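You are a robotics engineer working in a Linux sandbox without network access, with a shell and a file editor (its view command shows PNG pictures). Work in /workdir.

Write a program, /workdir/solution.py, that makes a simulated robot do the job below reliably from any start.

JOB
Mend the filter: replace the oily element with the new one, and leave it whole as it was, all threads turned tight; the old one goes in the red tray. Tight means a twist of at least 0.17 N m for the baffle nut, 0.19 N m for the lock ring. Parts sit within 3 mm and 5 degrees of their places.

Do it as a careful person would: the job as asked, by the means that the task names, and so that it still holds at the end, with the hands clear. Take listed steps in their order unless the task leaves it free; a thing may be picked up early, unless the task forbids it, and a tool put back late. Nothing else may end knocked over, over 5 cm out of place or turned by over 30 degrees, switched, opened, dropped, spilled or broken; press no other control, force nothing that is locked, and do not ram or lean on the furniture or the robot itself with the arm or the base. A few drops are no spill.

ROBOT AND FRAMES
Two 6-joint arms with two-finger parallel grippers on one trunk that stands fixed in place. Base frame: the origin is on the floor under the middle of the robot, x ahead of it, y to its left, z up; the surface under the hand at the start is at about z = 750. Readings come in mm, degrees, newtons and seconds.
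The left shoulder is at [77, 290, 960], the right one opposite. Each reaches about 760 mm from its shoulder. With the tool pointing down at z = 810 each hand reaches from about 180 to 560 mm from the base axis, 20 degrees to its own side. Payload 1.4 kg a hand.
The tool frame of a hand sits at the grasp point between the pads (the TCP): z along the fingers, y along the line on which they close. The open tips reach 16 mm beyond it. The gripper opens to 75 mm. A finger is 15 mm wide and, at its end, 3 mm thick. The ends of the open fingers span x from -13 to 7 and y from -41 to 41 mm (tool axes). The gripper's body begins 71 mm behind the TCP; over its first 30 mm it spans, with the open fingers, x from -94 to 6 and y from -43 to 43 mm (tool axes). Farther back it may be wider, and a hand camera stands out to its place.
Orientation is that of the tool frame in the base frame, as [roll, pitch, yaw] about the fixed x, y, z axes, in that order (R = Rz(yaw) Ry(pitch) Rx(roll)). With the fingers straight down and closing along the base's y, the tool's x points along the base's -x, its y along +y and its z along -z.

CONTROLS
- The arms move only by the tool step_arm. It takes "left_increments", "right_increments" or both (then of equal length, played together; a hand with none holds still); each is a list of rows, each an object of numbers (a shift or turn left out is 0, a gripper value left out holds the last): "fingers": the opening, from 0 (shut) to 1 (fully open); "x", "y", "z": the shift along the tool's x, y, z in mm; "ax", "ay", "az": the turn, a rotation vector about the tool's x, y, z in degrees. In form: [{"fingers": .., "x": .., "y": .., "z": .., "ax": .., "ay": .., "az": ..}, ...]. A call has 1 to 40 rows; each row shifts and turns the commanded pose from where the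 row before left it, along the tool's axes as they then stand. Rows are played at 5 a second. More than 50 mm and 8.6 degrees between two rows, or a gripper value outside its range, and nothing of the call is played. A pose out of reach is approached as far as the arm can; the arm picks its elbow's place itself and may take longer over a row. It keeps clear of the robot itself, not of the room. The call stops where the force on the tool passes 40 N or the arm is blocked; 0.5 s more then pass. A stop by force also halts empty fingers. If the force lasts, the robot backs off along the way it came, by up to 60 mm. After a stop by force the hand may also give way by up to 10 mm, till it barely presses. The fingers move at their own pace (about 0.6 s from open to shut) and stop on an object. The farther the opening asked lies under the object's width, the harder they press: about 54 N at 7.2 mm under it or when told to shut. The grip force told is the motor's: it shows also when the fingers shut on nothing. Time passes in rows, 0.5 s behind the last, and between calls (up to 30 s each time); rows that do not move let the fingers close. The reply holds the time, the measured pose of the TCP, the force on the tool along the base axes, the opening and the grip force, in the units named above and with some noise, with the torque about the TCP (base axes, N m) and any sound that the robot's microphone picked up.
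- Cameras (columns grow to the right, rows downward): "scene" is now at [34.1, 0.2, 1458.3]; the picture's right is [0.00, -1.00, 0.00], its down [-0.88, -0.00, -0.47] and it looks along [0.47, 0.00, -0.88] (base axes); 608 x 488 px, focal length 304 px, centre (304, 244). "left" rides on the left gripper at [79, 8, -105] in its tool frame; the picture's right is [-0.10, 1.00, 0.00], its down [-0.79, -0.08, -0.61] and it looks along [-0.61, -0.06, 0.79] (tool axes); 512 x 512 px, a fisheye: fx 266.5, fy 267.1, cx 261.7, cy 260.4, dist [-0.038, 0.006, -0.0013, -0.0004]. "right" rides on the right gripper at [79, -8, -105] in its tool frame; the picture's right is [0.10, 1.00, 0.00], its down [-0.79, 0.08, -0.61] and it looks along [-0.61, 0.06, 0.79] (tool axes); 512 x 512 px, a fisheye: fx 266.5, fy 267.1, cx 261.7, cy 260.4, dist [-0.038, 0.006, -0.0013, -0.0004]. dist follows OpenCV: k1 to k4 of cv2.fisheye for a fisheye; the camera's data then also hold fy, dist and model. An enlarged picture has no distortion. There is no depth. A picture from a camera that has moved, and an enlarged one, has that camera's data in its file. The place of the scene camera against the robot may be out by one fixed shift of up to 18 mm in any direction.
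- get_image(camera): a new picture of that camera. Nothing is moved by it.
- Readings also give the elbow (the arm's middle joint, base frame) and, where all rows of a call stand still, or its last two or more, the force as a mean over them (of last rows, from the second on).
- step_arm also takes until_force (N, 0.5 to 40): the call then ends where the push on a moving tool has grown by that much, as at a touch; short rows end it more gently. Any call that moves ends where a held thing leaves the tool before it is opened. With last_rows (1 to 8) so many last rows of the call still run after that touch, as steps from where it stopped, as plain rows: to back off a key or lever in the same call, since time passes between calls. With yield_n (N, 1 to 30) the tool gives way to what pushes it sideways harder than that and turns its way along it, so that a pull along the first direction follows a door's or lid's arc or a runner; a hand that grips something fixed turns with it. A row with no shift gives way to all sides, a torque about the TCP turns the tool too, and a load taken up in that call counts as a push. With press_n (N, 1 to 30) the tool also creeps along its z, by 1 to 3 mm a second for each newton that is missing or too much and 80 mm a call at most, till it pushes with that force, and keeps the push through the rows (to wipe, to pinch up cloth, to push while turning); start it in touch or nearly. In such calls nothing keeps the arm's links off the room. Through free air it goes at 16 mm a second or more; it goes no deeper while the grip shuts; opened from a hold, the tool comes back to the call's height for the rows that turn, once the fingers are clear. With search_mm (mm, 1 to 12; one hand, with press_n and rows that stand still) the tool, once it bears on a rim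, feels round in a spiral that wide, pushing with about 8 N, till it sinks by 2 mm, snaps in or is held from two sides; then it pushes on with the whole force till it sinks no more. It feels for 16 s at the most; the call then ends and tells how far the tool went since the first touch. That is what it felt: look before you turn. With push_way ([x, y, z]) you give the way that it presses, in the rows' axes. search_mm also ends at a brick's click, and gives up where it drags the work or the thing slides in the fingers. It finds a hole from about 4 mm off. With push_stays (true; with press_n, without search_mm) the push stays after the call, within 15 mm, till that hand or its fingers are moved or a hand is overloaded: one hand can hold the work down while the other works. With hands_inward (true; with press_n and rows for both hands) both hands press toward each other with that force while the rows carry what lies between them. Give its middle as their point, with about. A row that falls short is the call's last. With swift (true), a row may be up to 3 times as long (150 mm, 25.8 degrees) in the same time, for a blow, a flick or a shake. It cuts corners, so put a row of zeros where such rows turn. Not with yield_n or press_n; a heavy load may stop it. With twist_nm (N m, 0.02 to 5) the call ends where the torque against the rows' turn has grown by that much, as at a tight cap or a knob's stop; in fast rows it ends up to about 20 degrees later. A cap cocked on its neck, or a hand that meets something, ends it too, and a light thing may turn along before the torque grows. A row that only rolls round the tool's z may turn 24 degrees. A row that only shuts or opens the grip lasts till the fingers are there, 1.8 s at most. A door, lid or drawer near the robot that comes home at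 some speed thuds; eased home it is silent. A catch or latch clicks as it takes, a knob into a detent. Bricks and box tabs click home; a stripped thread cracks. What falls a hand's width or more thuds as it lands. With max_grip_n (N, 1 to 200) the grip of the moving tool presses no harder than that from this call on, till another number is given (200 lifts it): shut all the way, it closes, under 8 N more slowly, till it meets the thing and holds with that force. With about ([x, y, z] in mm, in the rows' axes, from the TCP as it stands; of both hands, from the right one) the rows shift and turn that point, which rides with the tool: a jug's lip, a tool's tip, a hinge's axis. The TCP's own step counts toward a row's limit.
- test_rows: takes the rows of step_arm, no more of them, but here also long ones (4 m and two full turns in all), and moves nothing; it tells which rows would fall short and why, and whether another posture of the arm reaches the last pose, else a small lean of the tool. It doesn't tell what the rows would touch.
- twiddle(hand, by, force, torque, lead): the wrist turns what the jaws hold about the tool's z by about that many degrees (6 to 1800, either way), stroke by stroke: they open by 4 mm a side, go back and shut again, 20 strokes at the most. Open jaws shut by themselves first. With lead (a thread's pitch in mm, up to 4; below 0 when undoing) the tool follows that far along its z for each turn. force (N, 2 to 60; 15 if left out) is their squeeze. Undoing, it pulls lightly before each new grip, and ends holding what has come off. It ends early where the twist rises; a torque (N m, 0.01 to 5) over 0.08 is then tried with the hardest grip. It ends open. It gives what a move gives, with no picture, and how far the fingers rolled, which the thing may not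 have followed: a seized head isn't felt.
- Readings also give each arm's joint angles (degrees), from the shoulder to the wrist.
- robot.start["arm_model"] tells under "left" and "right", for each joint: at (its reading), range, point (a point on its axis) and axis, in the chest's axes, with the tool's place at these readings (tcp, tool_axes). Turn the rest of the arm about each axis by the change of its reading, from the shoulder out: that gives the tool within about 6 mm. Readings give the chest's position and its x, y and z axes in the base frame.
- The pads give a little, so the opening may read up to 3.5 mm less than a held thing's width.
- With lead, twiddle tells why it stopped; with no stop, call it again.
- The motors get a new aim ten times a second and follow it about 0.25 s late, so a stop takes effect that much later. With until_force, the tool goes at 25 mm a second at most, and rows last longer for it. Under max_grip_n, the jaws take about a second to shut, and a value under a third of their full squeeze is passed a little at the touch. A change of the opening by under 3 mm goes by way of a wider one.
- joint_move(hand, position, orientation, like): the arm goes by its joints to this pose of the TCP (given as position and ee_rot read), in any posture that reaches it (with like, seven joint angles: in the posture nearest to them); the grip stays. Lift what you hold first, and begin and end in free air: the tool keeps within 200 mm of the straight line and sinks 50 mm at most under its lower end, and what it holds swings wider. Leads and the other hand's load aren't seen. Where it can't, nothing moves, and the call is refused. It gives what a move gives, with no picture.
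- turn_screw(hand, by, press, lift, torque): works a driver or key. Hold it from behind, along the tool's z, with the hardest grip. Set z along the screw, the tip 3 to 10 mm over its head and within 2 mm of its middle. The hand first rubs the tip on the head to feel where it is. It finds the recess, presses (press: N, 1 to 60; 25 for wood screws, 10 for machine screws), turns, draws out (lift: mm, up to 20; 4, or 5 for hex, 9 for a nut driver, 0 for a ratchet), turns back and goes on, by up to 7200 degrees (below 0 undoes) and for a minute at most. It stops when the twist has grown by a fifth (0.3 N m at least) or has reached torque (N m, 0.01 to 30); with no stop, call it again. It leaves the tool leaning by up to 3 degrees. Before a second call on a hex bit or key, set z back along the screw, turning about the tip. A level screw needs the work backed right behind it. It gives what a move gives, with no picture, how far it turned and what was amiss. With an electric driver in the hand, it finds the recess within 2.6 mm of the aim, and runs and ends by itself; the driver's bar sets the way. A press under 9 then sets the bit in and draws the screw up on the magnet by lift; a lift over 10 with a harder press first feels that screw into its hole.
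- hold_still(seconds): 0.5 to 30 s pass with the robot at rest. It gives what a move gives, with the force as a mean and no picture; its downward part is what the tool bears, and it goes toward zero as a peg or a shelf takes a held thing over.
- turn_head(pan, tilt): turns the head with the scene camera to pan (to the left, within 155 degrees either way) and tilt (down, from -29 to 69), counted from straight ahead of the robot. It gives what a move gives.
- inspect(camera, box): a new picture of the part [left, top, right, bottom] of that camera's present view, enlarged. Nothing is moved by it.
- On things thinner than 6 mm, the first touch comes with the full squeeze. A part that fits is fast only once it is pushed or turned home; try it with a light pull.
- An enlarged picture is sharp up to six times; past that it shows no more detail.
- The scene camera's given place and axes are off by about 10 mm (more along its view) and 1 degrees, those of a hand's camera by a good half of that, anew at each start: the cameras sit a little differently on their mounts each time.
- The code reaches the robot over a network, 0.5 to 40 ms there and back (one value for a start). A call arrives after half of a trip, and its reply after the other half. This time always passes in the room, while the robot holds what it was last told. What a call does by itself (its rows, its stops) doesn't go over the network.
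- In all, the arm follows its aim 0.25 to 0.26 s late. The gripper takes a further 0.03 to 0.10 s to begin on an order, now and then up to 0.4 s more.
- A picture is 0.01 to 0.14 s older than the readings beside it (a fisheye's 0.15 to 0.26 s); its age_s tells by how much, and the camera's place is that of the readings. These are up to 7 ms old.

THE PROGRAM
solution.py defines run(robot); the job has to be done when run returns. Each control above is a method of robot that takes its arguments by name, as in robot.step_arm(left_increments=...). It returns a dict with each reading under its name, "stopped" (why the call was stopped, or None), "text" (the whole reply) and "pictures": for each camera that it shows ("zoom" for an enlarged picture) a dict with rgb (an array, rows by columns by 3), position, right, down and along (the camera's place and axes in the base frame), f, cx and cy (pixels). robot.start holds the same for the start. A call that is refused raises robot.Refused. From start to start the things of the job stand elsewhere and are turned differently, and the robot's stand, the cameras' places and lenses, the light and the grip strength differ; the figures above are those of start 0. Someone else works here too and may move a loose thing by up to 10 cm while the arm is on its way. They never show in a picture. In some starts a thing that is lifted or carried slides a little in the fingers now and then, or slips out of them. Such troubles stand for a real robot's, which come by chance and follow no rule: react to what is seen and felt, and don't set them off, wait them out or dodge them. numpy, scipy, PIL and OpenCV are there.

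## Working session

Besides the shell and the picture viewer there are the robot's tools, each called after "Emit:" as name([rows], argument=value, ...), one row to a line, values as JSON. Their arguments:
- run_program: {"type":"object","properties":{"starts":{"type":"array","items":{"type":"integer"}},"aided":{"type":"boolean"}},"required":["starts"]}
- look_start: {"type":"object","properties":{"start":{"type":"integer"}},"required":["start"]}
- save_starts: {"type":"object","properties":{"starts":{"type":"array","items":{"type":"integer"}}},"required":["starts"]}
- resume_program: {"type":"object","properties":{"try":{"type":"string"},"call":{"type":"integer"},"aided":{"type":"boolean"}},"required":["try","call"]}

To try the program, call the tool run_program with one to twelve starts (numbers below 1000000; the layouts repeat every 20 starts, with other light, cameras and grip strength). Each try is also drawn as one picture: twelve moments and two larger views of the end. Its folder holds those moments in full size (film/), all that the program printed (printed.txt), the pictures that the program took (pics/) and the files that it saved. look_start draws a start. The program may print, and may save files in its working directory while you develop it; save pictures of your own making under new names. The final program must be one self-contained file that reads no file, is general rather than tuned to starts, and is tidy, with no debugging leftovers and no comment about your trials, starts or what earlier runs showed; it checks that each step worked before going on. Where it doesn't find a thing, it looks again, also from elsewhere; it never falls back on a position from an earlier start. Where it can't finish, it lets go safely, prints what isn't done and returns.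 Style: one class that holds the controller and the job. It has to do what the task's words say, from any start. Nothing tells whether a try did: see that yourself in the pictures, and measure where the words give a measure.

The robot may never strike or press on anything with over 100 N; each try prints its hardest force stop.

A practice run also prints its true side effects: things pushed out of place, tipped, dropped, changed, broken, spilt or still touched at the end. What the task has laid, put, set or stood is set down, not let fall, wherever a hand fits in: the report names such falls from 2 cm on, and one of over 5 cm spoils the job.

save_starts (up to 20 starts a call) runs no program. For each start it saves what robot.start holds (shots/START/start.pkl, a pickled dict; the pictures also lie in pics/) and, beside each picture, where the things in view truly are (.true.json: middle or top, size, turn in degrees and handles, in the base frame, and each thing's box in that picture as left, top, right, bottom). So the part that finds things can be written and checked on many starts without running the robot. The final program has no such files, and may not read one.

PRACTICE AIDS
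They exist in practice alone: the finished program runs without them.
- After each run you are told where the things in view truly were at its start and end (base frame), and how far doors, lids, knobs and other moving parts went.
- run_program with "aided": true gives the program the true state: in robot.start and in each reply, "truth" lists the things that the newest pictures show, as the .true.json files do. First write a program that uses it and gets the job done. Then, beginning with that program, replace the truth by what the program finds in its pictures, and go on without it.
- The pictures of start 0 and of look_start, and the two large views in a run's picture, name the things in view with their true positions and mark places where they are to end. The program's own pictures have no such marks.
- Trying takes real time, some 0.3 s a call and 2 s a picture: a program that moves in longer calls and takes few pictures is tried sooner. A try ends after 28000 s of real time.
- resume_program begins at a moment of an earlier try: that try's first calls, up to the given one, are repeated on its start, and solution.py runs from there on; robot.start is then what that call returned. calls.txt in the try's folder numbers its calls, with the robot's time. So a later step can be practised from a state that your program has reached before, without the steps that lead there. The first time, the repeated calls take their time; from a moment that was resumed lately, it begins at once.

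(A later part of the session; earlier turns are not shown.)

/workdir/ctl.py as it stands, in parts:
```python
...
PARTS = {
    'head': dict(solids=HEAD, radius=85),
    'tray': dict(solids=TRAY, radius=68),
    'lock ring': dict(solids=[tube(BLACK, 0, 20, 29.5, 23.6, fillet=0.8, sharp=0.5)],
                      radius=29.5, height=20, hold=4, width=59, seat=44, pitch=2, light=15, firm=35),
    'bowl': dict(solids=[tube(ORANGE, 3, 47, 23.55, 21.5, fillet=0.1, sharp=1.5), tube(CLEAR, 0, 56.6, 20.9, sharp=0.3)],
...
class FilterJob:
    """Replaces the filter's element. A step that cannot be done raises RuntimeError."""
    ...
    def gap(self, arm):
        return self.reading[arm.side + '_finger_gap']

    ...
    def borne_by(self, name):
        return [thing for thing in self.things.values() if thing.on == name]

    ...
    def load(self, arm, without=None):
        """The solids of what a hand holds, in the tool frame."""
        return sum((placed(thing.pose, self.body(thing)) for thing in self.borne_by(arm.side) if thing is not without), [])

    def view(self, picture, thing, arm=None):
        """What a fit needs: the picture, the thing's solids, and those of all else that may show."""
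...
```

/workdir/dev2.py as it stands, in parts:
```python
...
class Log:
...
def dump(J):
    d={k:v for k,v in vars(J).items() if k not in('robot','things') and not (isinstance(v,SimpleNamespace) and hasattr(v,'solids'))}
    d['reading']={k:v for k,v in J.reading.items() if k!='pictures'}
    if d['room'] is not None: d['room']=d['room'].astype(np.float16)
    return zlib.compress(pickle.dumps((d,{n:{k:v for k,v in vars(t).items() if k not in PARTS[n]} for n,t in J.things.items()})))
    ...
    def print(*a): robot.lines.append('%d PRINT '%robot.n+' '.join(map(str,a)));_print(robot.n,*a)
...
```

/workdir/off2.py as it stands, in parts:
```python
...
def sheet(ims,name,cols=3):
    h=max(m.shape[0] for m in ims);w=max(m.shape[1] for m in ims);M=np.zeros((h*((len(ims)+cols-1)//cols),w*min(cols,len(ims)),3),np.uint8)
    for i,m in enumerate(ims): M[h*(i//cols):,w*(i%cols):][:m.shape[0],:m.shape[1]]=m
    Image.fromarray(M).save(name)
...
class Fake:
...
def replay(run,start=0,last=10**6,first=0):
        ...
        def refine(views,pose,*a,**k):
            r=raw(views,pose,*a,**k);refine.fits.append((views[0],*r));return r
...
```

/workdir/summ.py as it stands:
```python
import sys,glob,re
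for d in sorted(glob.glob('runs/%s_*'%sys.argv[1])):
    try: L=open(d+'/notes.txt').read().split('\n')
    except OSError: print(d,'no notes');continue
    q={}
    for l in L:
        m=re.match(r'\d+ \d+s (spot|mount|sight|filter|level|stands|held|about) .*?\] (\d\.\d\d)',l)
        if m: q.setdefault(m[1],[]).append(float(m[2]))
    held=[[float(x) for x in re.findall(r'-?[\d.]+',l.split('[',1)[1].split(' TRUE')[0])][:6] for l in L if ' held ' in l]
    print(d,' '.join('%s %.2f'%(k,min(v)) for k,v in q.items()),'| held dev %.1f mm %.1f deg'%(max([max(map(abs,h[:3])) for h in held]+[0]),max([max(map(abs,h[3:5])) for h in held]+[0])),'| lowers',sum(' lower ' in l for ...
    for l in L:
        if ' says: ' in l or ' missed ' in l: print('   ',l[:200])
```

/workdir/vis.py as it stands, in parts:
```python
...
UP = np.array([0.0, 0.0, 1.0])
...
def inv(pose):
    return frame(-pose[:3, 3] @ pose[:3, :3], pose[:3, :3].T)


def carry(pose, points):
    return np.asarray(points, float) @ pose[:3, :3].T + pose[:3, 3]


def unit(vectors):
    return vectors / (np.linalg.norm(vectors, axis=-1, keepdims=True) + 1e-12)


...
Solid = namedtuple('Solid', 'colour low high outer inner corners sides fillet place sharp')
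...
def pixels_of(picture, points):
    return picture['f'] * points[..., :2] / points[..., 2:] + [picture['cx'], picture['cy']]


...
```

```bash
cd /workdir; sed -i "s/if ' held ' in l\]/if 's held ' in l]/" summ.py; python3 summ.py 028 | cut -c1-260; awk '$1>=205 && $1<=345' runs/028_start28/notes.txt | cut -c1-200
```

```text
runs/028_start23 spot 0.75 mount 0.94 sight 0.86 filter 0.75 level 0.71 held 0.69 stands 0.73 | held dev 0.6 mm 3.1 deg | lowers 9
runs/028_start24 spot 0.80 mount 0.94 sight 0.80 filter 0.76 level 0.70 held 0.71 stands 0.66 | held dev 1.3 mm 2.7 deg | lowers 9
runs/028_start25 spot 0.80 mount 0.89 sight 0.83 filter 0.77 level 0.75 held 0.63 stands 0.01 about 0.97 | held dev 1.1 mm 1.5 deg | lowers 10
runs/028_start26 spot 0.75 mount 0.96 sight 0.87 filter 0.78 level 0.78 held 0.69 stands 0.82 | held dev 0.8 mm 1.5 deg | lowers 9
runs/028_start28 spot 0.74 mount 0.94 sight 0.87 filter 0.80 level 0.79 held 0.69 stands 0.70 | held dev 1.9 mm 3.0 deg | lowers 9
    226 step_arm says: stopped in row 9 (left hand): the held thing left the tool; the commanded pose is now the measured one
    327 step_arm says: left hand out of reach, approached as far as the arm can: row 1 (row 1: the arm would meet the robot's body; short by 3.0 mm and 1.0 degrees)
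    376 step_arm says: left hand out of reach, approached as far as the arm can: row 1 (row 1: the arm would meet the robot's body; short by 6.0 mm and 1.0 degrees)
    396 step_arm says: left hand out of reach, approached as far as the arm can: row 1 (row 1: the arm would meet the robot's body; short by 7.0 mm and 1.0 degrees)
    416 step_arm says: left hand out of reach, approached as far as the arm can: row 1 (row 1: the arm would meet the robot's body; short by 7.0 mm and 1.0 degrees)
    436 step_arm says: left hand out of reach, approached as far as the arm can: row 1 (row 1: the arm would meet the robot's body; short by 7.0 mm and 1.0 degrees)
    460 step_arm says: left hand out of reach, approached as far as the arm can: row 1 (row 1: the arm would meet the robot's body; short by 7.0 mm and 1.0 degrees)
    480 step_arm says: left hand out of reach, approached as far as the arm can: row 1 (row 1: the arm would meet the robot's body; short by 6.0 mm and 1.0 degrees)
runs/028_start29 spot 0.78 mount 0.91 sight 0.87 filter 0.77 level 0.72 held 0.70 stands 0.76 | held dev 1.7 mm 1.3 deg | lowers 9
runs/028_start31 spot 0.72 mount 0.93 sight 0.85 filter 0.80 level 0.77 held 0.60 stands 0.72 | held dev 1.8 mm 2.2 deg | lowers 27
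runs/028_start33 spot 0.76 mount 0.94 sight 0.88 filter 0.76 level 0.77 held 0.61 stands 0.73 | held dev 1.2 mm 1.1 deg | lowers 9
runs/028_start34 spot 0.75 mount 0.94 sight 0.81 filter 0.80 level 0.74 held 0.65 stands 0.70 | held dev 1.0 mm 1.2 deg | lowers 9
runs/028_start37 spot 0.74 mount 0.88 sight 0.85 filter 0.77 level 0.69 held 0.59 stands 0.78 | held dev 2.1 mm 4.6 deg | lowers 8
runs/028_start47 spot 0.75 mount 0.95 sight 0.85 filter 0.76 level 0.77 held 0.67 stands 0.71 | held dev 2.5 mm 1.5 deg | lowers 9
runs/028_start50 spot 0.83 mount 0.88 sight 0.85 filter 0.80 level 0.79 held 0.64 stands 0.69 | held dev 0.8 mm 2.0 deg | lowers 8
211 506s filter left [ 0.4  0.1 -0.4][0.  0.  0.1] 0.91
211 506s level baffle [-0.  -0.1 86. ][ 0.3 -0.5 -0. ] 0.97 TRUE [374.0, 84.0, 86.0] tilt 0 rel [0. 0.]
215 521s grip baffle [ 2.  -0.1 -4.6][ 0.1  0.9 -0. ] 31.90
219 525s held baffle [-1.4 -0.1 -0. ][-0.6  0.1 -0. ] 0.88 TRUE [372.0, 85.0, 131.0] tilt 1 rel [-2.  1.] est rel [ -0.   -0.2 131.2]
224 530s held baffle [0.2 0.1 0.1][ 0.1 -0.1 -0. ] 0.85 TRUE [273.0, 200.0, 40.0] tilt 1 rel [-101.  116.] est rel [-104.1  114.2   40.4]
226 step_arm says: stopped in row 9 (left hand): the held thing left the tool; the commanded pose is now the measured one
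227 PRINT Trying again: the left hand fell short (stopped in row 9 (left hand): the held thing left the tool; the commanded pose is now the measured one).
231 539s stands baffle [281.2 229.  759.1][0.1 0.1 0. ] 0.89 TRUE [268.0, 204.0, 0.0] tilt 0 rel [-106.  120.] est rel [-108.5  118.6    0.1]
231 539s STEP put the oily element in the red tray
241 552s mount right [-0.7 -3.1 -2.9][-0.8  0.2  0.7] 0.95
245 573s sight right [ 2.9 -0.2 11.7][-1.7  0.1 -4.7] 0.93
245 573s calib [ 1.63  0.88  0.28  0.43 -0.35 -2.95] [27.9 14.8  5.7][-0.   0.1  0.1] [0. 0. 0. 0. 0. 0.]
248 577s sight right [ 2.  -0.1 -0.3][-0.1 -0.1 -0.1] 0.94
248 577s calib [ 0.49  0.63  0.25  0.77 -0.59 -4.18] [23.2 20.7  3.3][-0.1 -0.   0. ] [0.05 0.05 0.07 0.03 0.   0.03]
251 583s sight right [ 2.6  1.3 -0.1][ 0.3 -0.3  0.2] 0.91
251 583s calib [ 0.4   0.33  0.61  0.65 -0.81 -4.19] [27.2 18.7  1.3][-0.3 -0.2  0. ] [1.03 0.41 0.02 0.13 0.13 0.09]
254 590s sight right [ 1.9  0.2 -0.1][ 0.1 -0.1  0. ] 0.89
254 590s calib [ 0.32  0.12  0.57  0.61 -0.86 -4.26] [25.3 14.5  0.3][-0.5 -0.1  0. ] [1.04 0.34 0.04 0.12 0.11 0.08]
257 596s sight right [-2.1  0.9 -0.4][ 0.2  0.2 -0. ] 0.90
257 596s calib [ 0.46 -0.1   0.71  0.51 -0.74 -4.14] [22.4 14.2  0.5][-0.5  0.1  0. ] [1.16 0.37 0.15 0.13 0.14 0.07]
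260 600s sight right [0.  0.  0.1][-0.1 -0.1 -0. ] 0.88
260 600s calib [ 0.46 -0.05  0.72  0.5  -0.74 -4.14] [23.  14.5  0.7][-0.5  0.   0. ] [1.07 0.35 0.15 0.12 0.13 0.07]
265 607s filter right [ 0.7  0.  -0.1][-0.  -0.  -0.1] 0.90
265 607s level oily element [-0.  -0.  60.1][-0.5 -0.1 -0. ] 0.85 TRUE [374.0, 84.0, 60.0] tilt 0 rel [0. 0.]
269 622s grip oily element [-2.8  0.8 -1.3][ 0.3 -0.4  0.2] 27.40
273 628s held oily element [-0.1  0.2  0.3][-0.4  0.6  0. ] 0.86 TRUE [372.0, 83.0, 133.0] tilt 1 rel [-2. -1.] est rel [ -1.5  -0.2 133.7]
276 632s stands tray [522.  -72.3 757.6][  0.6   0.1 136. ] 0.75 TRUE [505.0, -101.0, 0.0] tilt 0 rel [ 131. -185.] est rel [ 132.3 -182.8   -1.4]
279 636s held oily element [0. 0. 0.][ 0.  -0.1 -0. ] 0.85 TRUE [498.0, -99.0, 42.0] tilt 1 rel [ 124. -183.] est rel [ 126.6 -183.7   42.5]
281 640s down oily element [521.8 -70.9 762.8][  0.1  -0.1 141.6] [-0.1, -0.9, 2.8]
285 644s stands oily element [522.4 -70.  763.4][ 0.4 -0.3  3.9] 0.82 TRUE [504.0, -97.0, 4.0] tilt 0 rel [ 130. -181.] est rel [ 132.7 -180.5    4.4]
285 644s STEP put in the new element
294 655s stands new element [269.  309.  759.9][ 0.1 -0.2  9.4] 0.93 TRUE [258.0, 284.0, 0.0] tilt 0 rel [-116.  200.] est rel [-120.8  198.5    0.9]
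298 670s grip new element [ 1.3  0.7 -0.5][ 0.   0.3 -0.1] 26.90
302 675s held new element [-0.3 -0.   0.7][-0.3 -0.5 -0. ] 0.78 TRUE [257.0, 284.0, 46.0] tilt 0 rel [-117.  200.] est rel [-120.4  198.2   46.9]
306 680s filter left [-0.5 -0.   0.2][ 0.  0. -0.] 0.90
306 680s held new element [-0.8  0.1 -0.1][-0.2 -3.  -0. ] 0.69 TRUE [372.0, 86.0, 132.0] tilt 3 rel [-2.  2.] est rel [ -0.5   1.  133.2]
309 684s filter left [ 0.2 -0.7 -0.3][0.  0.  0.1] 0.89
309 684s held new element [-0.1  0.1 -0.1][ 0.2  0.3 -0. ] 0.72 TRUE [373.0, 84.0, 117.0] tilt 0 rel [-1.  0.] est rel [ -0.2  -0.2 116.7]
312 689s filter left [ 0.6  1.4 -0.1][ 0.  0. -0.] 0.90
312 689s held new element [-0.  -0.  -0.2][ 0.2  0.1 -0. ] 0.77 TRUE [374.0, 85.0, 77.0] tilt 0 rel [0. 1.] est rel [ 1.   1.1 76.2]
313 692s lower new element [ 0.6 -0.5 59.6][   0.1    0.  -165. ] 57.50 [1.4, 1.6, 4.4]
318 697s filter left [-0.3 -0.1  0.5][ 0.  0. -0.] 0.87
318 697s level new element [ 0.  -0.  60.1][ 0.4  0.7 -0. ] 0.89 TRUE [373.0, 85.0, 60.0] tilt 0 rel [-1.  1.]
318 697s STEP put the baffle back
325 704s stands baffle [281.2 229.5 758.7][ 0.1  0.1 -0. ] 0.89 TRUE [268.0, 204.0, 0.0] tilt 0 rel [-106.  120.] est rel [-108.5  119.    -0.3]
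327 step_arm says: left hand out of reach, approached as far as the arm can: row 1 (row 1: the arm would meet the robot's body; short by 3.0 mm and 1.0 degrees)
328 PRINT Trying again: the left hand fell short (out of reach).
332 712s stands baffle [281.8 229.7 758.8][ 0.1  0.2 -0. ] 0.88 TRUE [268.0, 204.0, 0.0] tilt 0 rel [-106.  120.] est rel [-107.9  119.2   -0.2]
339 716s stands baffle [281.6 230.2 758.6][0.1 0.2 0. ] 0.90 TRUE [268.0, 204.0, 0.0] tilt 0 rel [-106.  120.] est rel [-108.2  119.7   -0.4]
342 726s grip baffle [-0.3 -0.3 -0.7][ 0.1  0.1 -0. ] 31.90
```

```bash
cd /workdir && awk '$1>=295 && $1<=335' runs/028_start25/notes.txt | cut -c1-170; echo; awk '$1>=332 && $1<=462' runs/028_start31/notes.txt | grep -v " filter left" | cut -c1-190 | head -50
```

```text
296 668s down oily element [511.5 -96.8 762.7][ 0.  -0.1 10.7] [0.8, 0.0, 1.6]
300 672s stands oily element [512.  -96.9 764.6][-0.  -0.6  0.2] 0.88 TRUE [523.0, -92.0, 4.0] tilt 0 rel [ 170. -238.] est rel [ 171.2 -242.2    5.6]
300 672s STEP put in the new element
309 682s stands new element [270.6 309.5 758.9][-0.   0.   2.5] 0.05 TRUE [305.0, 317.0, 0.0] tilt 0 rel [-48. 171.] est rel [-70.2 164.2  -0.1]
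309 PRINT Trying again: the new element is not where it was.
312 684s stands new element [283.3 256.5 759.4][-0.   0.   2.5] 0.01 TRUE [305.0, 317.0, 0.0] tilt 0 rel [-48. 171.] est rel [-57.5 111.2   0.4]
317 687s about new element [290.6 317.5 759.9][ 0. -0.  0.] 0.97 TRUE [305.0, 317.0, 0.0] tilt 0 rel [-48. 171.] est rel [-50.2 172.2   0.9]
328 693s stands new element [291.2 318.1 759.8][-0.  -0.4 -0.6] 0.93 TRUE [305.0, 317.0, 0.0] tilt 0 rel [-48. 171.] est rel [-49.6 172.8   0.8]
330 698s grip new element [ 0.7 -0.5  0.6][0.1 0.4 0. ] 26.60
334 703s held new element [ 0.3 -0.  -0.1][-0.5 -1.5 -0. ] 0.63 TRUE [303.0, 318.0, 46.0] tilt 1 rel [-50. 172.] est rel [-50.7 172.8  46.7]

332 641s level baffle [ 0.  -0.1 85.6][ 0.6 -0.1 -0. ] 0.77 TRUE [371.0, 255.0, 86.0] tilt 0 rel [-1.  1.]
332 641s STEP put the baffle nut back
336 648s stands baffle nut [463.7 154.9 757.8][ 0.1  0.  -0. ] 0.75 TRUE [482.0, 144.0, 0.0] tilt 0 rel [ 110. -110.] est rel [ 108.9 -113.7   -1.2]
340 663s grip baffle nut [-0.1 -0.2 -1.9][ 0.1  0.  -0. ] 24.10
344 667s held baffle nut [ 1.1 -0.7  0.2][-0.7 -2.2 -0. ] 0.75 TRUE [478.0, 145.0, 35.0] tilt 1 rel [ 106. -109.] est rel [ 107.2 -113.6   34.5]
347 672s held baffle nut [-0.1  0.1  0. ][ 0.6 -0.  -0. ] 0.85 TRUE [370.0, 256.0, 132.0] tilt 0 rel [-2.  2.] est rel [  1.4   0.9 129.9]
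350 676s held baffle nut [-0. -0.  0.][ 0.1  0.1 -0. ] 0.84 TRUE [369.0, 256.0, 117.0] tilt 2 rel [-3.  2.] est rel [ -0.6   1.4 115.7]
351 679s lower baffle nut [  1.2  -1.1 104.8][   0.2   -0.3 -146.4] 97.70 [2.6, -0.8, 7.9]
355 687s held baffle nut [0. 0. 0.][-0.1 -0.1 -0. ] 0.84 TRUE [368.0, 255.0, 113.0] tilt 2 rel [-4.  1.] est rel [ -1.5   0.4 110.9]
356 690s lower baffle nut [  1.4   0.1 104. ][   0.4   -0.3 -146.7] 97.70 [0.4, -0.7, 6.1]
360 698s held baffle nut [-0.  0.  0.][-0.2  0.2  0. ] 0.83 TRUE [368.0, 255.0, 113.0] tilt 2 rel [-4.  1.] est rel [ -1.3   0.5 111. ]
361 700s lower baffle nut [  1.3   0.1 104.3][   0.4   -0.1 -146.5] 97.70 [1.1, 0.5, 5.9]
365 709s held baffle nut [ 0. -0.  0.][ 0.  -0.1  0. ] 0.83 TRUE [368.0, 255.0, 113.0] tilt 2 rel [-4.  1.] est rel [ -1.6   0.8 111.1]
366 711s lower baffle nut [  1.4   0.1 104.1][   0.3   -0.1 -146.5] 97.70 [1.5, -1.3, 7.9]
370 720s held baffle nut [-0.  0.  0.][-0. -0.  0.] 0.84 TRUE [369.0, 254.0, 113.0] tilt 2 rel [-3.  0.] est rel [ -0.8  -0.4 111.6]
371 722s lower baffle nut [  0.8   0.8 104.1][   0.2   -0.1 -146.8] 97.70 [0.9, -2.0, 6.8]
375 730s held baffle nut [-0.  0.  0.][-0.1 -0.1 -0. ] 0.84 TRUE [369.0, 256.0, 113.0] tilt 2 rel [-3.  2.] est rel [ -0.8   0.8 111.9]
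376 733s lower baffle nut [  1.   -0.1 104.4][   0.2   -0.1 -146.6] 97.70 [-0.2, -0.2, 6.8]
376 PRINT Trying again: the baffle nut does not go on.
380 737s held baffle nut [ 0. -0.  0.][ 0.3 -0.2 -0. ] 0.85 TRUE [370.0, 254.0, 133.0] tilt 0 rel [-2.  0.] est rel [  0.9  -0.4 131.5]
383 740s held baffle nut [-0. -0. -0.][-0.2  0.2  0. ] 0.84 TRUE [369.0, 256.0, 116.0] tilt 2 rel [-3.  2.] est rel [ -0.    1.7 114.7]
384 743s lower baffle nut [  0.5  -0.7 104.8][   0.1   -0.3 -146.5] 97.70 [2.5, 1.8, 7.7]
388 751s held baffle nut [-0.  0.  0.][-0.2  0.1  0. ] 0.85 TRUE [368.0, 254.0, 113.0] tilt 2 rel [-4.  0.] est rel [ -1.6  -0.3 111.5]
389 753s lower baffle nut [  1.2  -0.7 104.1][   0.6   -0.1 -146.7] 97.70 [0.7, -0.6, 7.6]
393 761s held baffle nut [-0.  0.  0.][ 0.1 -0.2 -0. ] 0.85 TRUE [368.0, 255.0, 113.0] tilt 2 rel [-4.  1.] est rel [ -1.5   0.7 111.2]
394 764s lower baffle nut [  1.1   0.2 104.1][   0.4   -0.  -146.6] 97.70 [1.4, -1.0, 8.8]
398 772s held baffle nut [0. 0. 0.][ 0.3 -0.3 -0. ] 0.85 TRUE [369.0, 255.0, 113.0] tilt 2 rel [-3.  1.] est rel [ -0.9   0.2 111.4]
399 774s lower baffle nut [  0.6   0.1 104.4][   0.2   -0.4 -146.7] 97.70 [1.5, -1.3, 5.6]
403 783s held baffle nut [-0. -0.  0.][-0.1 -0.  -0. ] 0.84 TRUE [369.0, 256.0, 113.0] tilt 2 rel [-3.  2.] est rel [ -0.9   1.  111.9]
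404 785s lower baffle nut [  0.7  -0.4 104.1][   0.1   -0.1 -146.5] 97.70 [2.0, 0.2, 5.8]
408 794s held baffle nut [-0.  0.  0.][-0.2  0.1 -0. ] 0.84 TRUE [368.0, 256.0, 113.0] tilt 2 rel [-4.  2.] est rel [ -1.1   0.9 111.7]
409 796s lower baffle nut [  0.4  -0.3 104.2][   0.1   -0.2 -146.6] 97.70 [1.7, -0.4, 8.2]
409 PRINT Trying again: the baffle nut does not go on.
413 800s held baffle nut [ 0. -0. -0.][ 0.1 -0.2 -0. ] 0.85 TRUE [370.0, 255.0, 133.0] tilt 1 rel [-2.  1.] est rel [  0.8  -0.2 130.9]
416 803s held baffle nut [ 0. -0. -0.][-0. -0. -0.] 0.85 TRUE [369.0, 256.0, 117.0] tilt 2 rel [-3.  2.] est rel [ -0.6   1.1 115.6]
417 806s lower baffle nut [  0.6  -0.7 104.8][   0.4   -0.2 -146.6] 97.70 [1.4, 1.7, 7.4]
421 815s held baffle nut [ 0. -0. -0.][-0.2  0.2  0. ] 0.84 TRUE [369.0, 255.0, 113.0] tilt 2 rel [-3.  1.] est rel [ -0.2   0.7 111.9]
422 817s lower baffle nut [  0.8  -0.5 104.2][   0.3    0.  -146.6] 97.70 [1.7, 0.8, 6.5]
426 826s held baffle nut [ 0. -0.  0.][-0.1 -0.1 -0. ] 0.84 TRUE [368.0, 255.0, 113.0] tilt 2 rel [-4.  1.] est rel [ -1.5   0.  111.1]
427 828s lower baffle nut [  0.9   0.9 104.1][   0.5    0.1 -146.8] 97.70 [0.8, -0.4, 7.4]
431 836s held baffle nut [-0. -0.  0.][ 0.1 -0.1  0. ] 0.85 TRUE [368.0, 255.0, 113.0] tilt 2 rel [-4.  1.] est rel [ -1.4   0.7 111.1]
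432 839s lower baffle nut [  0.9  -0.5 104.2][   0.2   -0.2 -146.6] 97.70 [2.1, -1.4, 6.4]
436 847s held baffle nut [ 0.  0. -0.][-0.  -0.2  0. ] 0.85 TRUE [369.0, 255.0, 114.0] tilt 2 rel [-3.  1.] est rel [ -0.5   0.9 112. ]
437 850s lower baffle nut [  0.5  -0.5 104.2][   0.     0.1 -146.5] 97.70 [-0.3, -0.2, 5.6]
441 858s held baffle nut [ 0. -0.  0.][ 0.  -0.1 -0. ] 0.85 TRUE [368.0, 255.0, 112.0] tilt 2 rel [-4.  1.] est rel [ -1.3   0.4 110.9]
442 860s lower baffle nut [  0.6  -0.  104.2][   0.2   -0.  -146.8] 97.70 [2.1, -1.1, 7.3]
442 PRINT Trying again: the baffle nut does not go on.
446 864s held baffle nut [-0. -0. -0.][ 0.  -0.1 -0. ] 0.86 TRUE [370.0, 254.0, 132.0] tilt 1 rel [-2.  0.] est rel [  0.9  -0.8 130.5]
449 867s held baffle nut [ 0.  0. -0.][-0.1  0.2 -0. ] 0.84 TRUE [370.0, 256.0, 117.0] tilt 2 rel [-2.  2.] est rel [  0.2   1.3 115.3]
450 870s lower baffle nut [ -0.2  -0.3 104.6][   0.1   -0.  -146.5] 97.70 [2.2, 0.1, 7.1]
```

```bash
cd /workdir && awk '$1>=346 && $1<=530' runs/028_start28/notes.txt | grep -v " filter left" | cut -c1-150 | head -40; python3 - <<'E'
import pickle,numpy as np
np.set_printoptions(precision=1,suppress=True,linewidth=200)
L=pickle.load(open(f'runs/028_start28/log.pkl','rb'))
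for i in list(range(209,217))+list(range(224,229))+list(range(372,378)):
    n,k,r,t=L[i]
    if 'left_position' in r: print(i,n,len(k.get('left_increments',[])),r['left_position'],r['left_ee_rot'],r['left_finger_gap'],r['left_contact_force'],r['left_joint angles'])
    else: print(i,n)
E
```

```text
346 730s held baffle [ 0.7 -0.3  0.2][-0.4 -1.2 -0. ] 0.89 TRUE [268.0, 205.0, 38.0] tilt 0 rel [-106.  121.] est rel [-107.7  119.1   37.4]
350 735s held baffle [-0.2  0.   0. ][ 0.2  0.2 -0. ] 0.93 TRUE [371.0, 86.0, 135.0] tilt 0 rel [-3.  2.] est rel [ -1.    0.9 133.7]
353 739s held baffle [-0. -0.  0.][-0.1  0.1 -0. ] 0.93 TRUE [374.0, 87.0, 118.0] tilt 1 rel [0. 3.] est rel [  1.5   2.1 116.7]
354 742s lower baffle [ -0.6  -0.8 100.3][  -0.4    0.2 -152.8] 97.70 [1.1, 0.1, 2.0]
355 744s lower baffle [-0.5 -0.8 92. ][  -0.3    0.1 -152.8] 90.27 [1.7, 0.5, 1.5]
356 745s lower baffle [-0.8 -1.3 85. ][  -0.1   -0.2 -152.9] 83.50 [1.5, 0.0, 1.0]
361 750s level baffle [-0.   0.2 86.1][-0.8 -0.5  0. ] 0.88 TRUE [373.0, 84.0, 86.0] tilt 0 rel [-1.  0.]
361 750s STEP put the baffle nut back
374 759s stands baffle nut [238.6 107.4 757. ][ 0.   0.2 -0. ] 0.72 TRUE [223.0, 83.0, 0.0] tilt 0 rel [-151.   -1.] est rel [-151.1   -3.1   -2. ]
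376 step_arm says: left hand out of reach, approached as far as the arm can: row 1 (row 1: the arm would meet the robot's body; short by 6.0 mm and 1.
377 PRINT Trying again: the left hand fell short (out of reach).
381 768s stands baffle nut [239.7 107.8 757.4][0.1 0.2 0. ] 0.78 TRUE [223.0, 83.0, 0.0] tilt 0 rel [-151.   -1.] est rel [-150.    -2.7   -1.6]
394 775s stands baffle nut [238.5 107.3 756.8][ 0.   0.2 -0. ] 0.74 TRUE [223.0, 83.0, 0.0] tilt 0 rel [-151.   -1.] est rel [-151.2   -3.2   -2.2]
396 step_arm says: left hand out of reach, approached as far as the arm can: row 1 (row 1: the arm would meet the robot's body; short by 7.0 mm and 1.
397 PRINT Trying again: the left hand fell short (out of reach).
401 783s stands baffle nut [239.5 107.4 757.2][ 0.   0.2 -0. ] 0.78 TRUE [223.0, 83.0, 0.0] tilt 0 rel [-151.   -1.] est rel [-150.2   -3.1   -1.8]
414 791s stands baffle nut [238.3 107.5 757.5][ 0.1  0.2 -0. ] 0.73 TRUE [223.0, 83.0, 0.0] tilt 0 rel [-151.   -1.] est rel [-151.4   -3.    -1.5]
416 step_arm says: left hand out of reach, approached as far as the arm can: row 1 (row 1: the arm would meet the robot's body; short by 7.0 mm and 1.
417 PRINT Trying again: the left hand fell short (out of reach).
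421 800s stands baffle nut [239.6 107.7 757.2][ 0.1  0.2 -0. ] 0.79 TRUE [223.0, 83.0, 0.0] tilt 0 rel [-151.   -1.] est rel [-150.2   -2.8   -1.8]
434 807s stands baffle nut [238.6 107.4 757.1][ 0.1  0.2 -0. ] 0.71 TRUE [223.0, 83.0, 0.0] tilt 0 rel [-151.   -1.] est rel [-151.1   -3.1   -1.9]
436 step_arm says: left hand out of reach, approached as far as the arm can: row 1 (row 1: the arm would meet the robot's body; short by 7.0 mm and 1.
437 PRINT Trying again: the left hand fell short (out of reach).
445 819s stands baffle nut [238.6 107.2 756.6][ 0.1  0.1 -0. ] 0.70 TRUE [223.0, 83.0, 0.0] tilt 0 rel [-151.   -1.] est rel [-151.1   -3.2   -2.4]
458 826s stands baffle nut [238.4 107.4 756.9][ 0.   0.1 -0. ] 0.72 TRUE [223.0, 83.0, 0.0] tilt 0 rel [-151.   -1.] est rel [-151.3   -3.1   -2.1]
460 step_arm says: left hand out of reach, approached as far as the arm can: row 1 (row 1: the arm would meet the robot's body; short by 7.0 mm and 1.
461 PRINT Trying again: the left hand fell short (out of reach).
465 835s stands baffle nut [239.  107.  757.1][ 0.1  0.2 -0. ] 0.78 TRUE [223.0, 83.0, 0.0] tilt 0 rel [-151.   -1.] est rel [-150.7   -3.5   -1.9]
478 842s stands baffle nut [238.6 107.4 757. ][ 0.   0.2 -0.1] 0.72 TRUE [223.0, 83.0, 0.0] tilt 0 rel [-151.   -1.] est rel [-151.1   -3.1   -2. ]
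480 step_arm says: left hand out of reach, approached as far as the arm can: row 1 (row 1: the arm would meet the robot's body; short by 6.0 mm and 1.
481 PRINT Trying again: the left hand fell short (out of reach).
485 850s stands baffle nut [239.5 107.1 757.2][ 0.   0.2 -0.1] 0.80 TRUE [223.0, 83.0, 0.0] tilt 0 rel [-151.   -1.] est rel [-150.2   -3.3   -1.8]
498 858s stands baffle nut [238.2 107.4 757.4][ 0.1  0.2 -0.1] 0.71 TRUE [223.0, 83.0, 0.0] tilt 0 rel [-151.   -1.] est rel [-151.6   -3.1   -1.6]
500 863s grip baffle nut [-0.8 -0.2 -1.2][-0.   0.1  0.1] 23.80
504 867s held baffle nut [ 1.9 -1.3  0.3][-2.9 -2.5 -0. ] 0.76 TRUE [220.0, 83.0, 40.0] tilt 2 rel [-154.   -1.] est rel [-151.1   -3.    38.7]
508 872s held baffle nut [-0.2  0.   0. ][ 0.5 -0.  -0. ] 0.90 TRUE [373.0, 88.0, 134.0] tilt 2 rel [-1.  4.] est rel [  2.3   1.5 131.3]
511 875s held baffle nut [-0.  0.  0.][-0.3  0.1  0. ] 0.89 TRUE [371.0, 85.0, 118.0] tilt 3 rel [-3.  1.] est rel [  0.   -0.7 116.1]
512 878s lower baffle nut [  0.3   0.4 104.1][   0.2    0.2 -150. ] 97.70 [3.5, -0.9, 7.6]
518 889s level baffle nut [ -0.  -0. 100.][ 0.5 -0.1 -0. ] 0.86 TRUE [374.0, 84.0, 100.0] tilt 0 rel [0. 0.]
518 889s STEP tighten the baffle nut
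209 step_arm 6 [371.8, 88.4, 890.3] [-179.1, 10.2, 147.3] 58.0 [0.7, 0.1, 2.7] [33.7, 25.4, 0.0, 93.0, 51.3, 89.3, 1.0]
210 hold_still 0 [371.7, 88.4, 890.2] [-179.1, 10.2, 147.3] 58.0 [0.4, 0.0, 1.5] [33.7, 25.5, 0.0, 93.0, 51.3, 89.3, 1.0]
211 inspect
212 step_arm 9 [371.5, 87.9, 869.1] [-179.1, 10.2, 147.2] 58.0 [0.0, 0.7, 1.6] [33.8, 26.8, 0.0, 96.0, 46.9, 89.3, 1.0]
213 step_arm 22 [371.2, 89.4, 865.5] [-179.0, 9.8, 147.5] 58.0 [-1.2, -0.1, -0.8] [33.6, 27.2, 0.0, 96.3, 46.7, 89.2, 1.1]
214 step_arm 22 [371.2, 89.2, 866.0] [-178.9, 9.8, 147.4] 58.0 [1.1, -1.5, -0.6] [33.6, 27.1, 0.0, 96.2, 46.8, 89.0, 0.9]
215 step_arm 1 [370.2, 90.1, 866.0] [-178.9, 9.5, 147.4] 31.9 [-1.8, 0.3, 0.0] [33.6, 27.1, 0.0, 96.2, 47.1, 89.1, 0.9]
216 step_arm 5 [370.4, 90.0, 880.2] [-179.0, 9.6, 147.3] 31.9 [3.2, -2.1, -1.6] [33.6, 26.2, 0.0, 94.3, 49.9, 89.2, 0.9]
224 inspect
225 step_arm 6 [263.0, 206.0, 800.1] [-178.6, 9.4, 157.0] 31.9 [-0.4, -0.7, 1.5] [23.7, 6.3, 0.0, 142.3, 21.9, 88.7, 0.7]
226 step_arm 11 [262.0, 207.1, 788.6] [-178.7, 9.3, 157.1] 16.1 [-2.5, 0.1, 1.3] [23.6, 8.5, 0.0, 143.5, 18.7, 88.8, 0.7]
227 joint_move 0 [262.0, 207.2, 788.7] [-178.6, 9.3, 157.1] 0.0 [2.2, -1.5, -0.2] [23.6, 8.5, 0.0, 143.5, 18.7, 88.7, 0.7]
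228 step_arm 1 [261.9, 207.0, 788.6] [-178.6, 9.3, 157.1] 74.2 [0.0, -0.3, 1.3] [23.7, 8.5, 0.0, 143.5, 18.7, 88.8, 0.8]
372 inspect
373 test_rows
374 step_arm 5 [222.6, 84.0, 816.7] [-179.6, 10.5, 153.7] 49.3 [1.5, -0.5, 0.2] [51.6, 11.3, 0.0, 131.1, 27.8, 94.1, 25.0]
375 step_arm 12 [221.7, 84.6, 775.9] [-179.5, 10.6, 153.8] 49.3 [0.2, -0.4, 3.9] [51.7, 18.2, 0.0, 134.6, 17.4, 94.1, 25.0]
376 step_arm 22 [221.4, 84.5, 775.8] [-179.6, 10.6, 153.7] 48.9 [-1.8, 3.2, 5.1] [51.8, 18.2, 0.0, 134.6, 17.4, 94.2, 25.1]
377 joint_move 0 [221.5, 84.4, 776.1] [-179.5, 10.6, 153.8] 49.0 [0.7, 0.0, 0.3] [51.7, 18.1, 0.0, 134.6, 17.4, 94.1, 25.1]
```

```bash
cd /workdir && grep -h " grip " runs/028*/notes.txt | sed -E 's/.* grip ([a-z ]+) \[([^]]*)\].*/\1: \2/' | python3 -c "
import sys,numpy as np
D={}
for l in sys.stdin:
    n,v=l.split(':');D.setdefault(n,[]).append([float(x) for x in v.split()])
for n,v in D.items():
    v=np.array(v);print(n,len(v),'sd',v.std(0).round(1),'min',v.min(0),'max',v.max(0))
"; grep -h " tight " runs/028*/notes.txt | grep -v PRINT | cut -d' ' -f4- | sort | tr '\n' ';'
```

```text
bowl 24 sd [0.6 0.4 0.7] min [-0.5 -0.7 -1. ] max [1.8 1.1 1.8]
baffle nut 24 sd [0.9 0.5 1. ] min [-0.9 -0.8 -1.9] max [2.3 1.3 2.3]
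baffle 24 sd [0.9 0.4 1.4] min [-0.7 -0.3 -4.6] max [2.1 1.2 2.6]
oily element 13 sd [1.4 0.6 1.1] min [-2.8 -1.3 -1.3] max [3.1 0.8 2.8]
new element 12 sd [0.7 0.7 0.6] min [-0.2 -1.4 -0.5] max [1.9 1.6 1.5]
baffle nut 0.42 -111.00;baffle nut 0.42 -58.00;baffle nut 0.43 -101.50;baffle nut 0.43 -102.00;baffle nut 0.43 -104.00;baffle nut 0.43 -108.50;baffle nut 0.44 -104.00;baffle nut 0.44 -99.00;baffle nut 0.45 -101.50;baffle nut 0.45 -104.00;baffle nut 0.47 -101.50;baffle nut 0.53 -53.50;lock ring 0.42 -70.50;lock ring 0.42 -73.00;lock ring 0.42 -75.50;lock ring 0.43 -73.00;lock ring 0.43 -75.50;lock ring 0.44 -73.50;lock ring 0.44 -73.50;lock ring 0.51 -76.00;lock ring 0.54 -78.50;lock ring 0.61 -80.50;lock ring 0.67 -78.50;lock ring 0.70 -78.50;
```

```bash
cd /workdir && mkdir -p bak/v028 && cp vis.py ctl.py see.py job.py bak/v028/ && cat > an24.py <<'E'
exec(open('off2.py').read())
import pickle
d=sys.argv[1];D=[]
raw=FilterJob.play
def play(J,arm,aims):
    a0=arm.angles.copy();aim0=arm.aim.copy();raw(J,arm,aims)
    D.append((J.robot.n,arm.side,a0,aim0,np.array(aims),arm.angles.copy(),J.reading[arm.side+'_contact_force'],sys._getframe(1).f_code.co_name,[t.name for t in J.borne_by(arm.side)],J.gap(arm)))
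FilterJob.play=play
_print=print;print=lambda *a:None
J,o=replay(d)
V=[]
for x in o:
    if x.kind in('held','stands','level','filter'):
        p={k:v for k,v in x.view[0].items() if not isinstance(k,tuple)};p['rgb']=cv2.imencode('.png',p['rgb'])[1]
        V.append((x.n,x.kind,x.name,(p,[tuple(t) for t in x.view[1]],[tuple(t) for t in x.view[2]]),x.pose,x.q,x.T,x.head))
pickle.dump((D,V),open(d+'/views.pkl','wb'))
E
export OMP_NUM_THREADS=1 OPENBLAS_NUM_THREADS=1; time (ls -d runs/028* | xargs -P2 -n1 python3 an24.py)
```

```text
real	6m28.217s
user	12m5.065s
sys	0m13.332s
```

```bash
cd /workdir && cat > an25.py <<'E'
import pickle,glob,numpy as np
np.set_printoptions(precision=2,suppress=True,linewidth=200)
for d in sorted(glob.glob('runs/028*')):
    D,V=pickle.load(open(d+'/views.pkl','rb'))
    for side in('left','right'):
        R=[[[],[]] for j in range(6)]
        for n,s,a0,aim0,aims,a1,F,fn,held,gap in D:
            if s!=side or fn!='drive' or abs(F[2])>5: continue
            for j in range(6):
                t=np.r_[aim0[j],aims[:,j]];dd=np.diff(t);k=len(dd)-1
                while k>0 and abs(dd[k])<1e-6:k-=1
                w=np.sign(dd[k]);m=k
                while m>0 and dd[m-1]*w>=0:m-=1
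                if abs(t[-1]-t[m])>3: R[j][int(w>0)].append(aims[-1,j]-a1[j])
        if len(R[1][0])>15:
            print(d[-2:],side[0],' | '.join('%5.2f %5.2f ±%.2f'%(np.median(r[0]),np.median(r[1]),(np.std(r[0])+np.std(r[1]))/2) for r in R))
E
python3 an25.py
```

```text
23 l -0.16  0.17 ±0.11 | -0.85  0.66 ±0.26 | -0.54  0.40 ±0.36 | -0.52  0.22 ±0.31 | -0.29  0.38 ±0.18 | -0.52  0.42 ±0.24
25 l -0.26  0.19 ±0.17 | -0.71  0.55 ±0.22 | -0.58  0.48 ±0.26 | -0.38  0.32 ±0.31 | -0.40  0.40 ±0.27 | -0.59  0.53 ±0.26
26 l -0.18  0.23 ±0.11 | -0.79  0.56 ±0.24 | -0.60  0.48 ±0.27 | -0.46  0.33 ±0.27 | -0.34  0.36 ±0.26 | -0.57  0.48 ±0.25
28 l -0.09  0.37 ±0.15 | -0.70  0.73 ±0.29 | -0.56  0.43 ±0.30 | -0.50  0.31 ±0.49 | -0.38  0.53 ±0.17 | -0.62  0.52 ±0.26
31 l -0.10  0.19 ±0.07 | -0.71  0.58 ±0.27 | -0.60  0.46 ±0.28 | -0.49  0.32 ±0.23 | -0.33  0.29 ±0.22 | -0.54  0.50 ±0.24
47 r -0.13  0.07 ±0.08 | -0.79  0.62 ±0.18 | -0.52  0.58 ±0.38 | -0.60  0.24 ±0.34 | -0.21  0.46 ±0.25 | -0.42  0.50 ±0.22
50 l -0.16  0.26 ±0.12 | -0.53  0.48 ±0.23 | -0.60  0.37 ±0.26 | -0.47  0.41 ±0.27 | -0.35  0.32 ±0.23 | -0.65  0.58 ±0.24
```

```bash
cd /workdir && cat > an26.py <<'E'
exec(open('off2.py').read())
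import pickle
TN={'bowl':'filter bowl'}
def views(pat='runs/028*'):
    for d in sorted(glob.glob(pat)):
        for n,kind,name,(p,so,ot),pose,q,T,head in pickle.load(open(d+'/views.pkl','rb'))[1]:
            p['rgb']=cv2.imdecode(p['rgb'],1)
            yield SimpleNamespace(d=d,n=n,kind=kind,name=name,view=(p,[Solid(*t) for t in so],[Solid(*t) for t in ot]),pose=pose,q=q,T=T,head=head)
if __name__=='__main__':
  S={};prev=None
  for x in views():
    if x.kind=='held' and prev is not None and prev.kind=='filter' and prev.n==x.n:
        t=x.T.get(TN.get(x.name,x.name));h=x.T.get('filter head')
        if t and h:
            H=PARTS[x.name]['height'];tr=np.r_[np.array(t['centre'][:2])-h['centre'][:2],np.mean(t['foot_top_z'])-759]
            ax=x.view[0]['pose'][:3,2]*[1,1,0];ax=unit(ax);A=np.array([ax,np.cross(UP,ax),UP])
            mid={'bowl':25,'baffle nut':6}.get(x.name,H/2)
            out=[]
            for p in(x.pose,refine([x.view],x.pose,(4,4,4,6,6,1),(6,4,2.5,2.5))[0]):
                e=carry(p,mid*UP)-x.head[:3,3]-tr
                if x.name=='bowl': e[2]=p[2,3]-t['foot_top_z'][0]
                out+=list(A@e)
            S.setdefault(x.name,[]).append(out)
    prev=x
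  for n,v in S.items():
    v=np.array(v);print(n,len(v),'now: mean',v.mean(0)[:3],'sd',v.std(0)[:3],' free: mean',v.mean(0)[3:],'sd',v.std(0)[3:])
E
time python3 an26.py
```

```text
new element 36 now: mean [ 0.64  0.01 -0.51] sd [0.68 0.44 0.78]  free: mean [ 0.72  0.05 -0.59] sd [1.28 0.45 1.49]
baffle 24 now: mean [ 1.64  0.08 -1.37] sd [0.34 0.36 0.36]  free: mean [ 1.45  0.08 -1.17] sd [0.33 0.36 0.43]
baffle nut 46 now: mean [ 2.37  0.02 -1.8 ] sd [0.64 0.4  0.53]  free: mean [ 2.49  0.03 -1.91] sd [0.44 0.4  0.49]
bowl 36 now: mean [0.1  0.08 0.56] sd [0.77 0.49 0.55]  free: mean [0.04 0.08 0.67] sd [0.66 0.48 0.57]
real	0m13.816s
user	0m13.786s
sys	0m0.220s
```

```bash
cd /workdir; cat > an27.py <<'E'
__name__='x';exec(open('an26.py').read())
ims=[]
def crop(x,pose,half):
    p=x.view[0];c=pixels_of(p,carry(inv(p['pose']),carry(pose,5*UP)));s=half*p['f']/np.linalg.norm(pose[:3,3]-p['pose'][:3,3])
    k=220/s;M=np.array([[k,0,220-k*c[0]],[0,k,220-k*c[1]]]);im=cv2.warpAffine(p['rgb'],M,(440,440),flags=cv2.INTER_CUBIC)
    return (255*(im/255)**.6).astype(np.uint8)
got={}
for x in views('runs/028_start2[68]'):
    if x.name in('baffle nut','baffle') and x.kind in('held','stands'):
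        key=(x.name,x.kind,x.d if x.kind=='held' else 0)
        if key not in got: got[key]=crop(x,x.pose,22)
sheet([got[k] for k in sorted(got,key=str)],'v/a.png')
E
python3 an27.py
```

```text
(no output)
```

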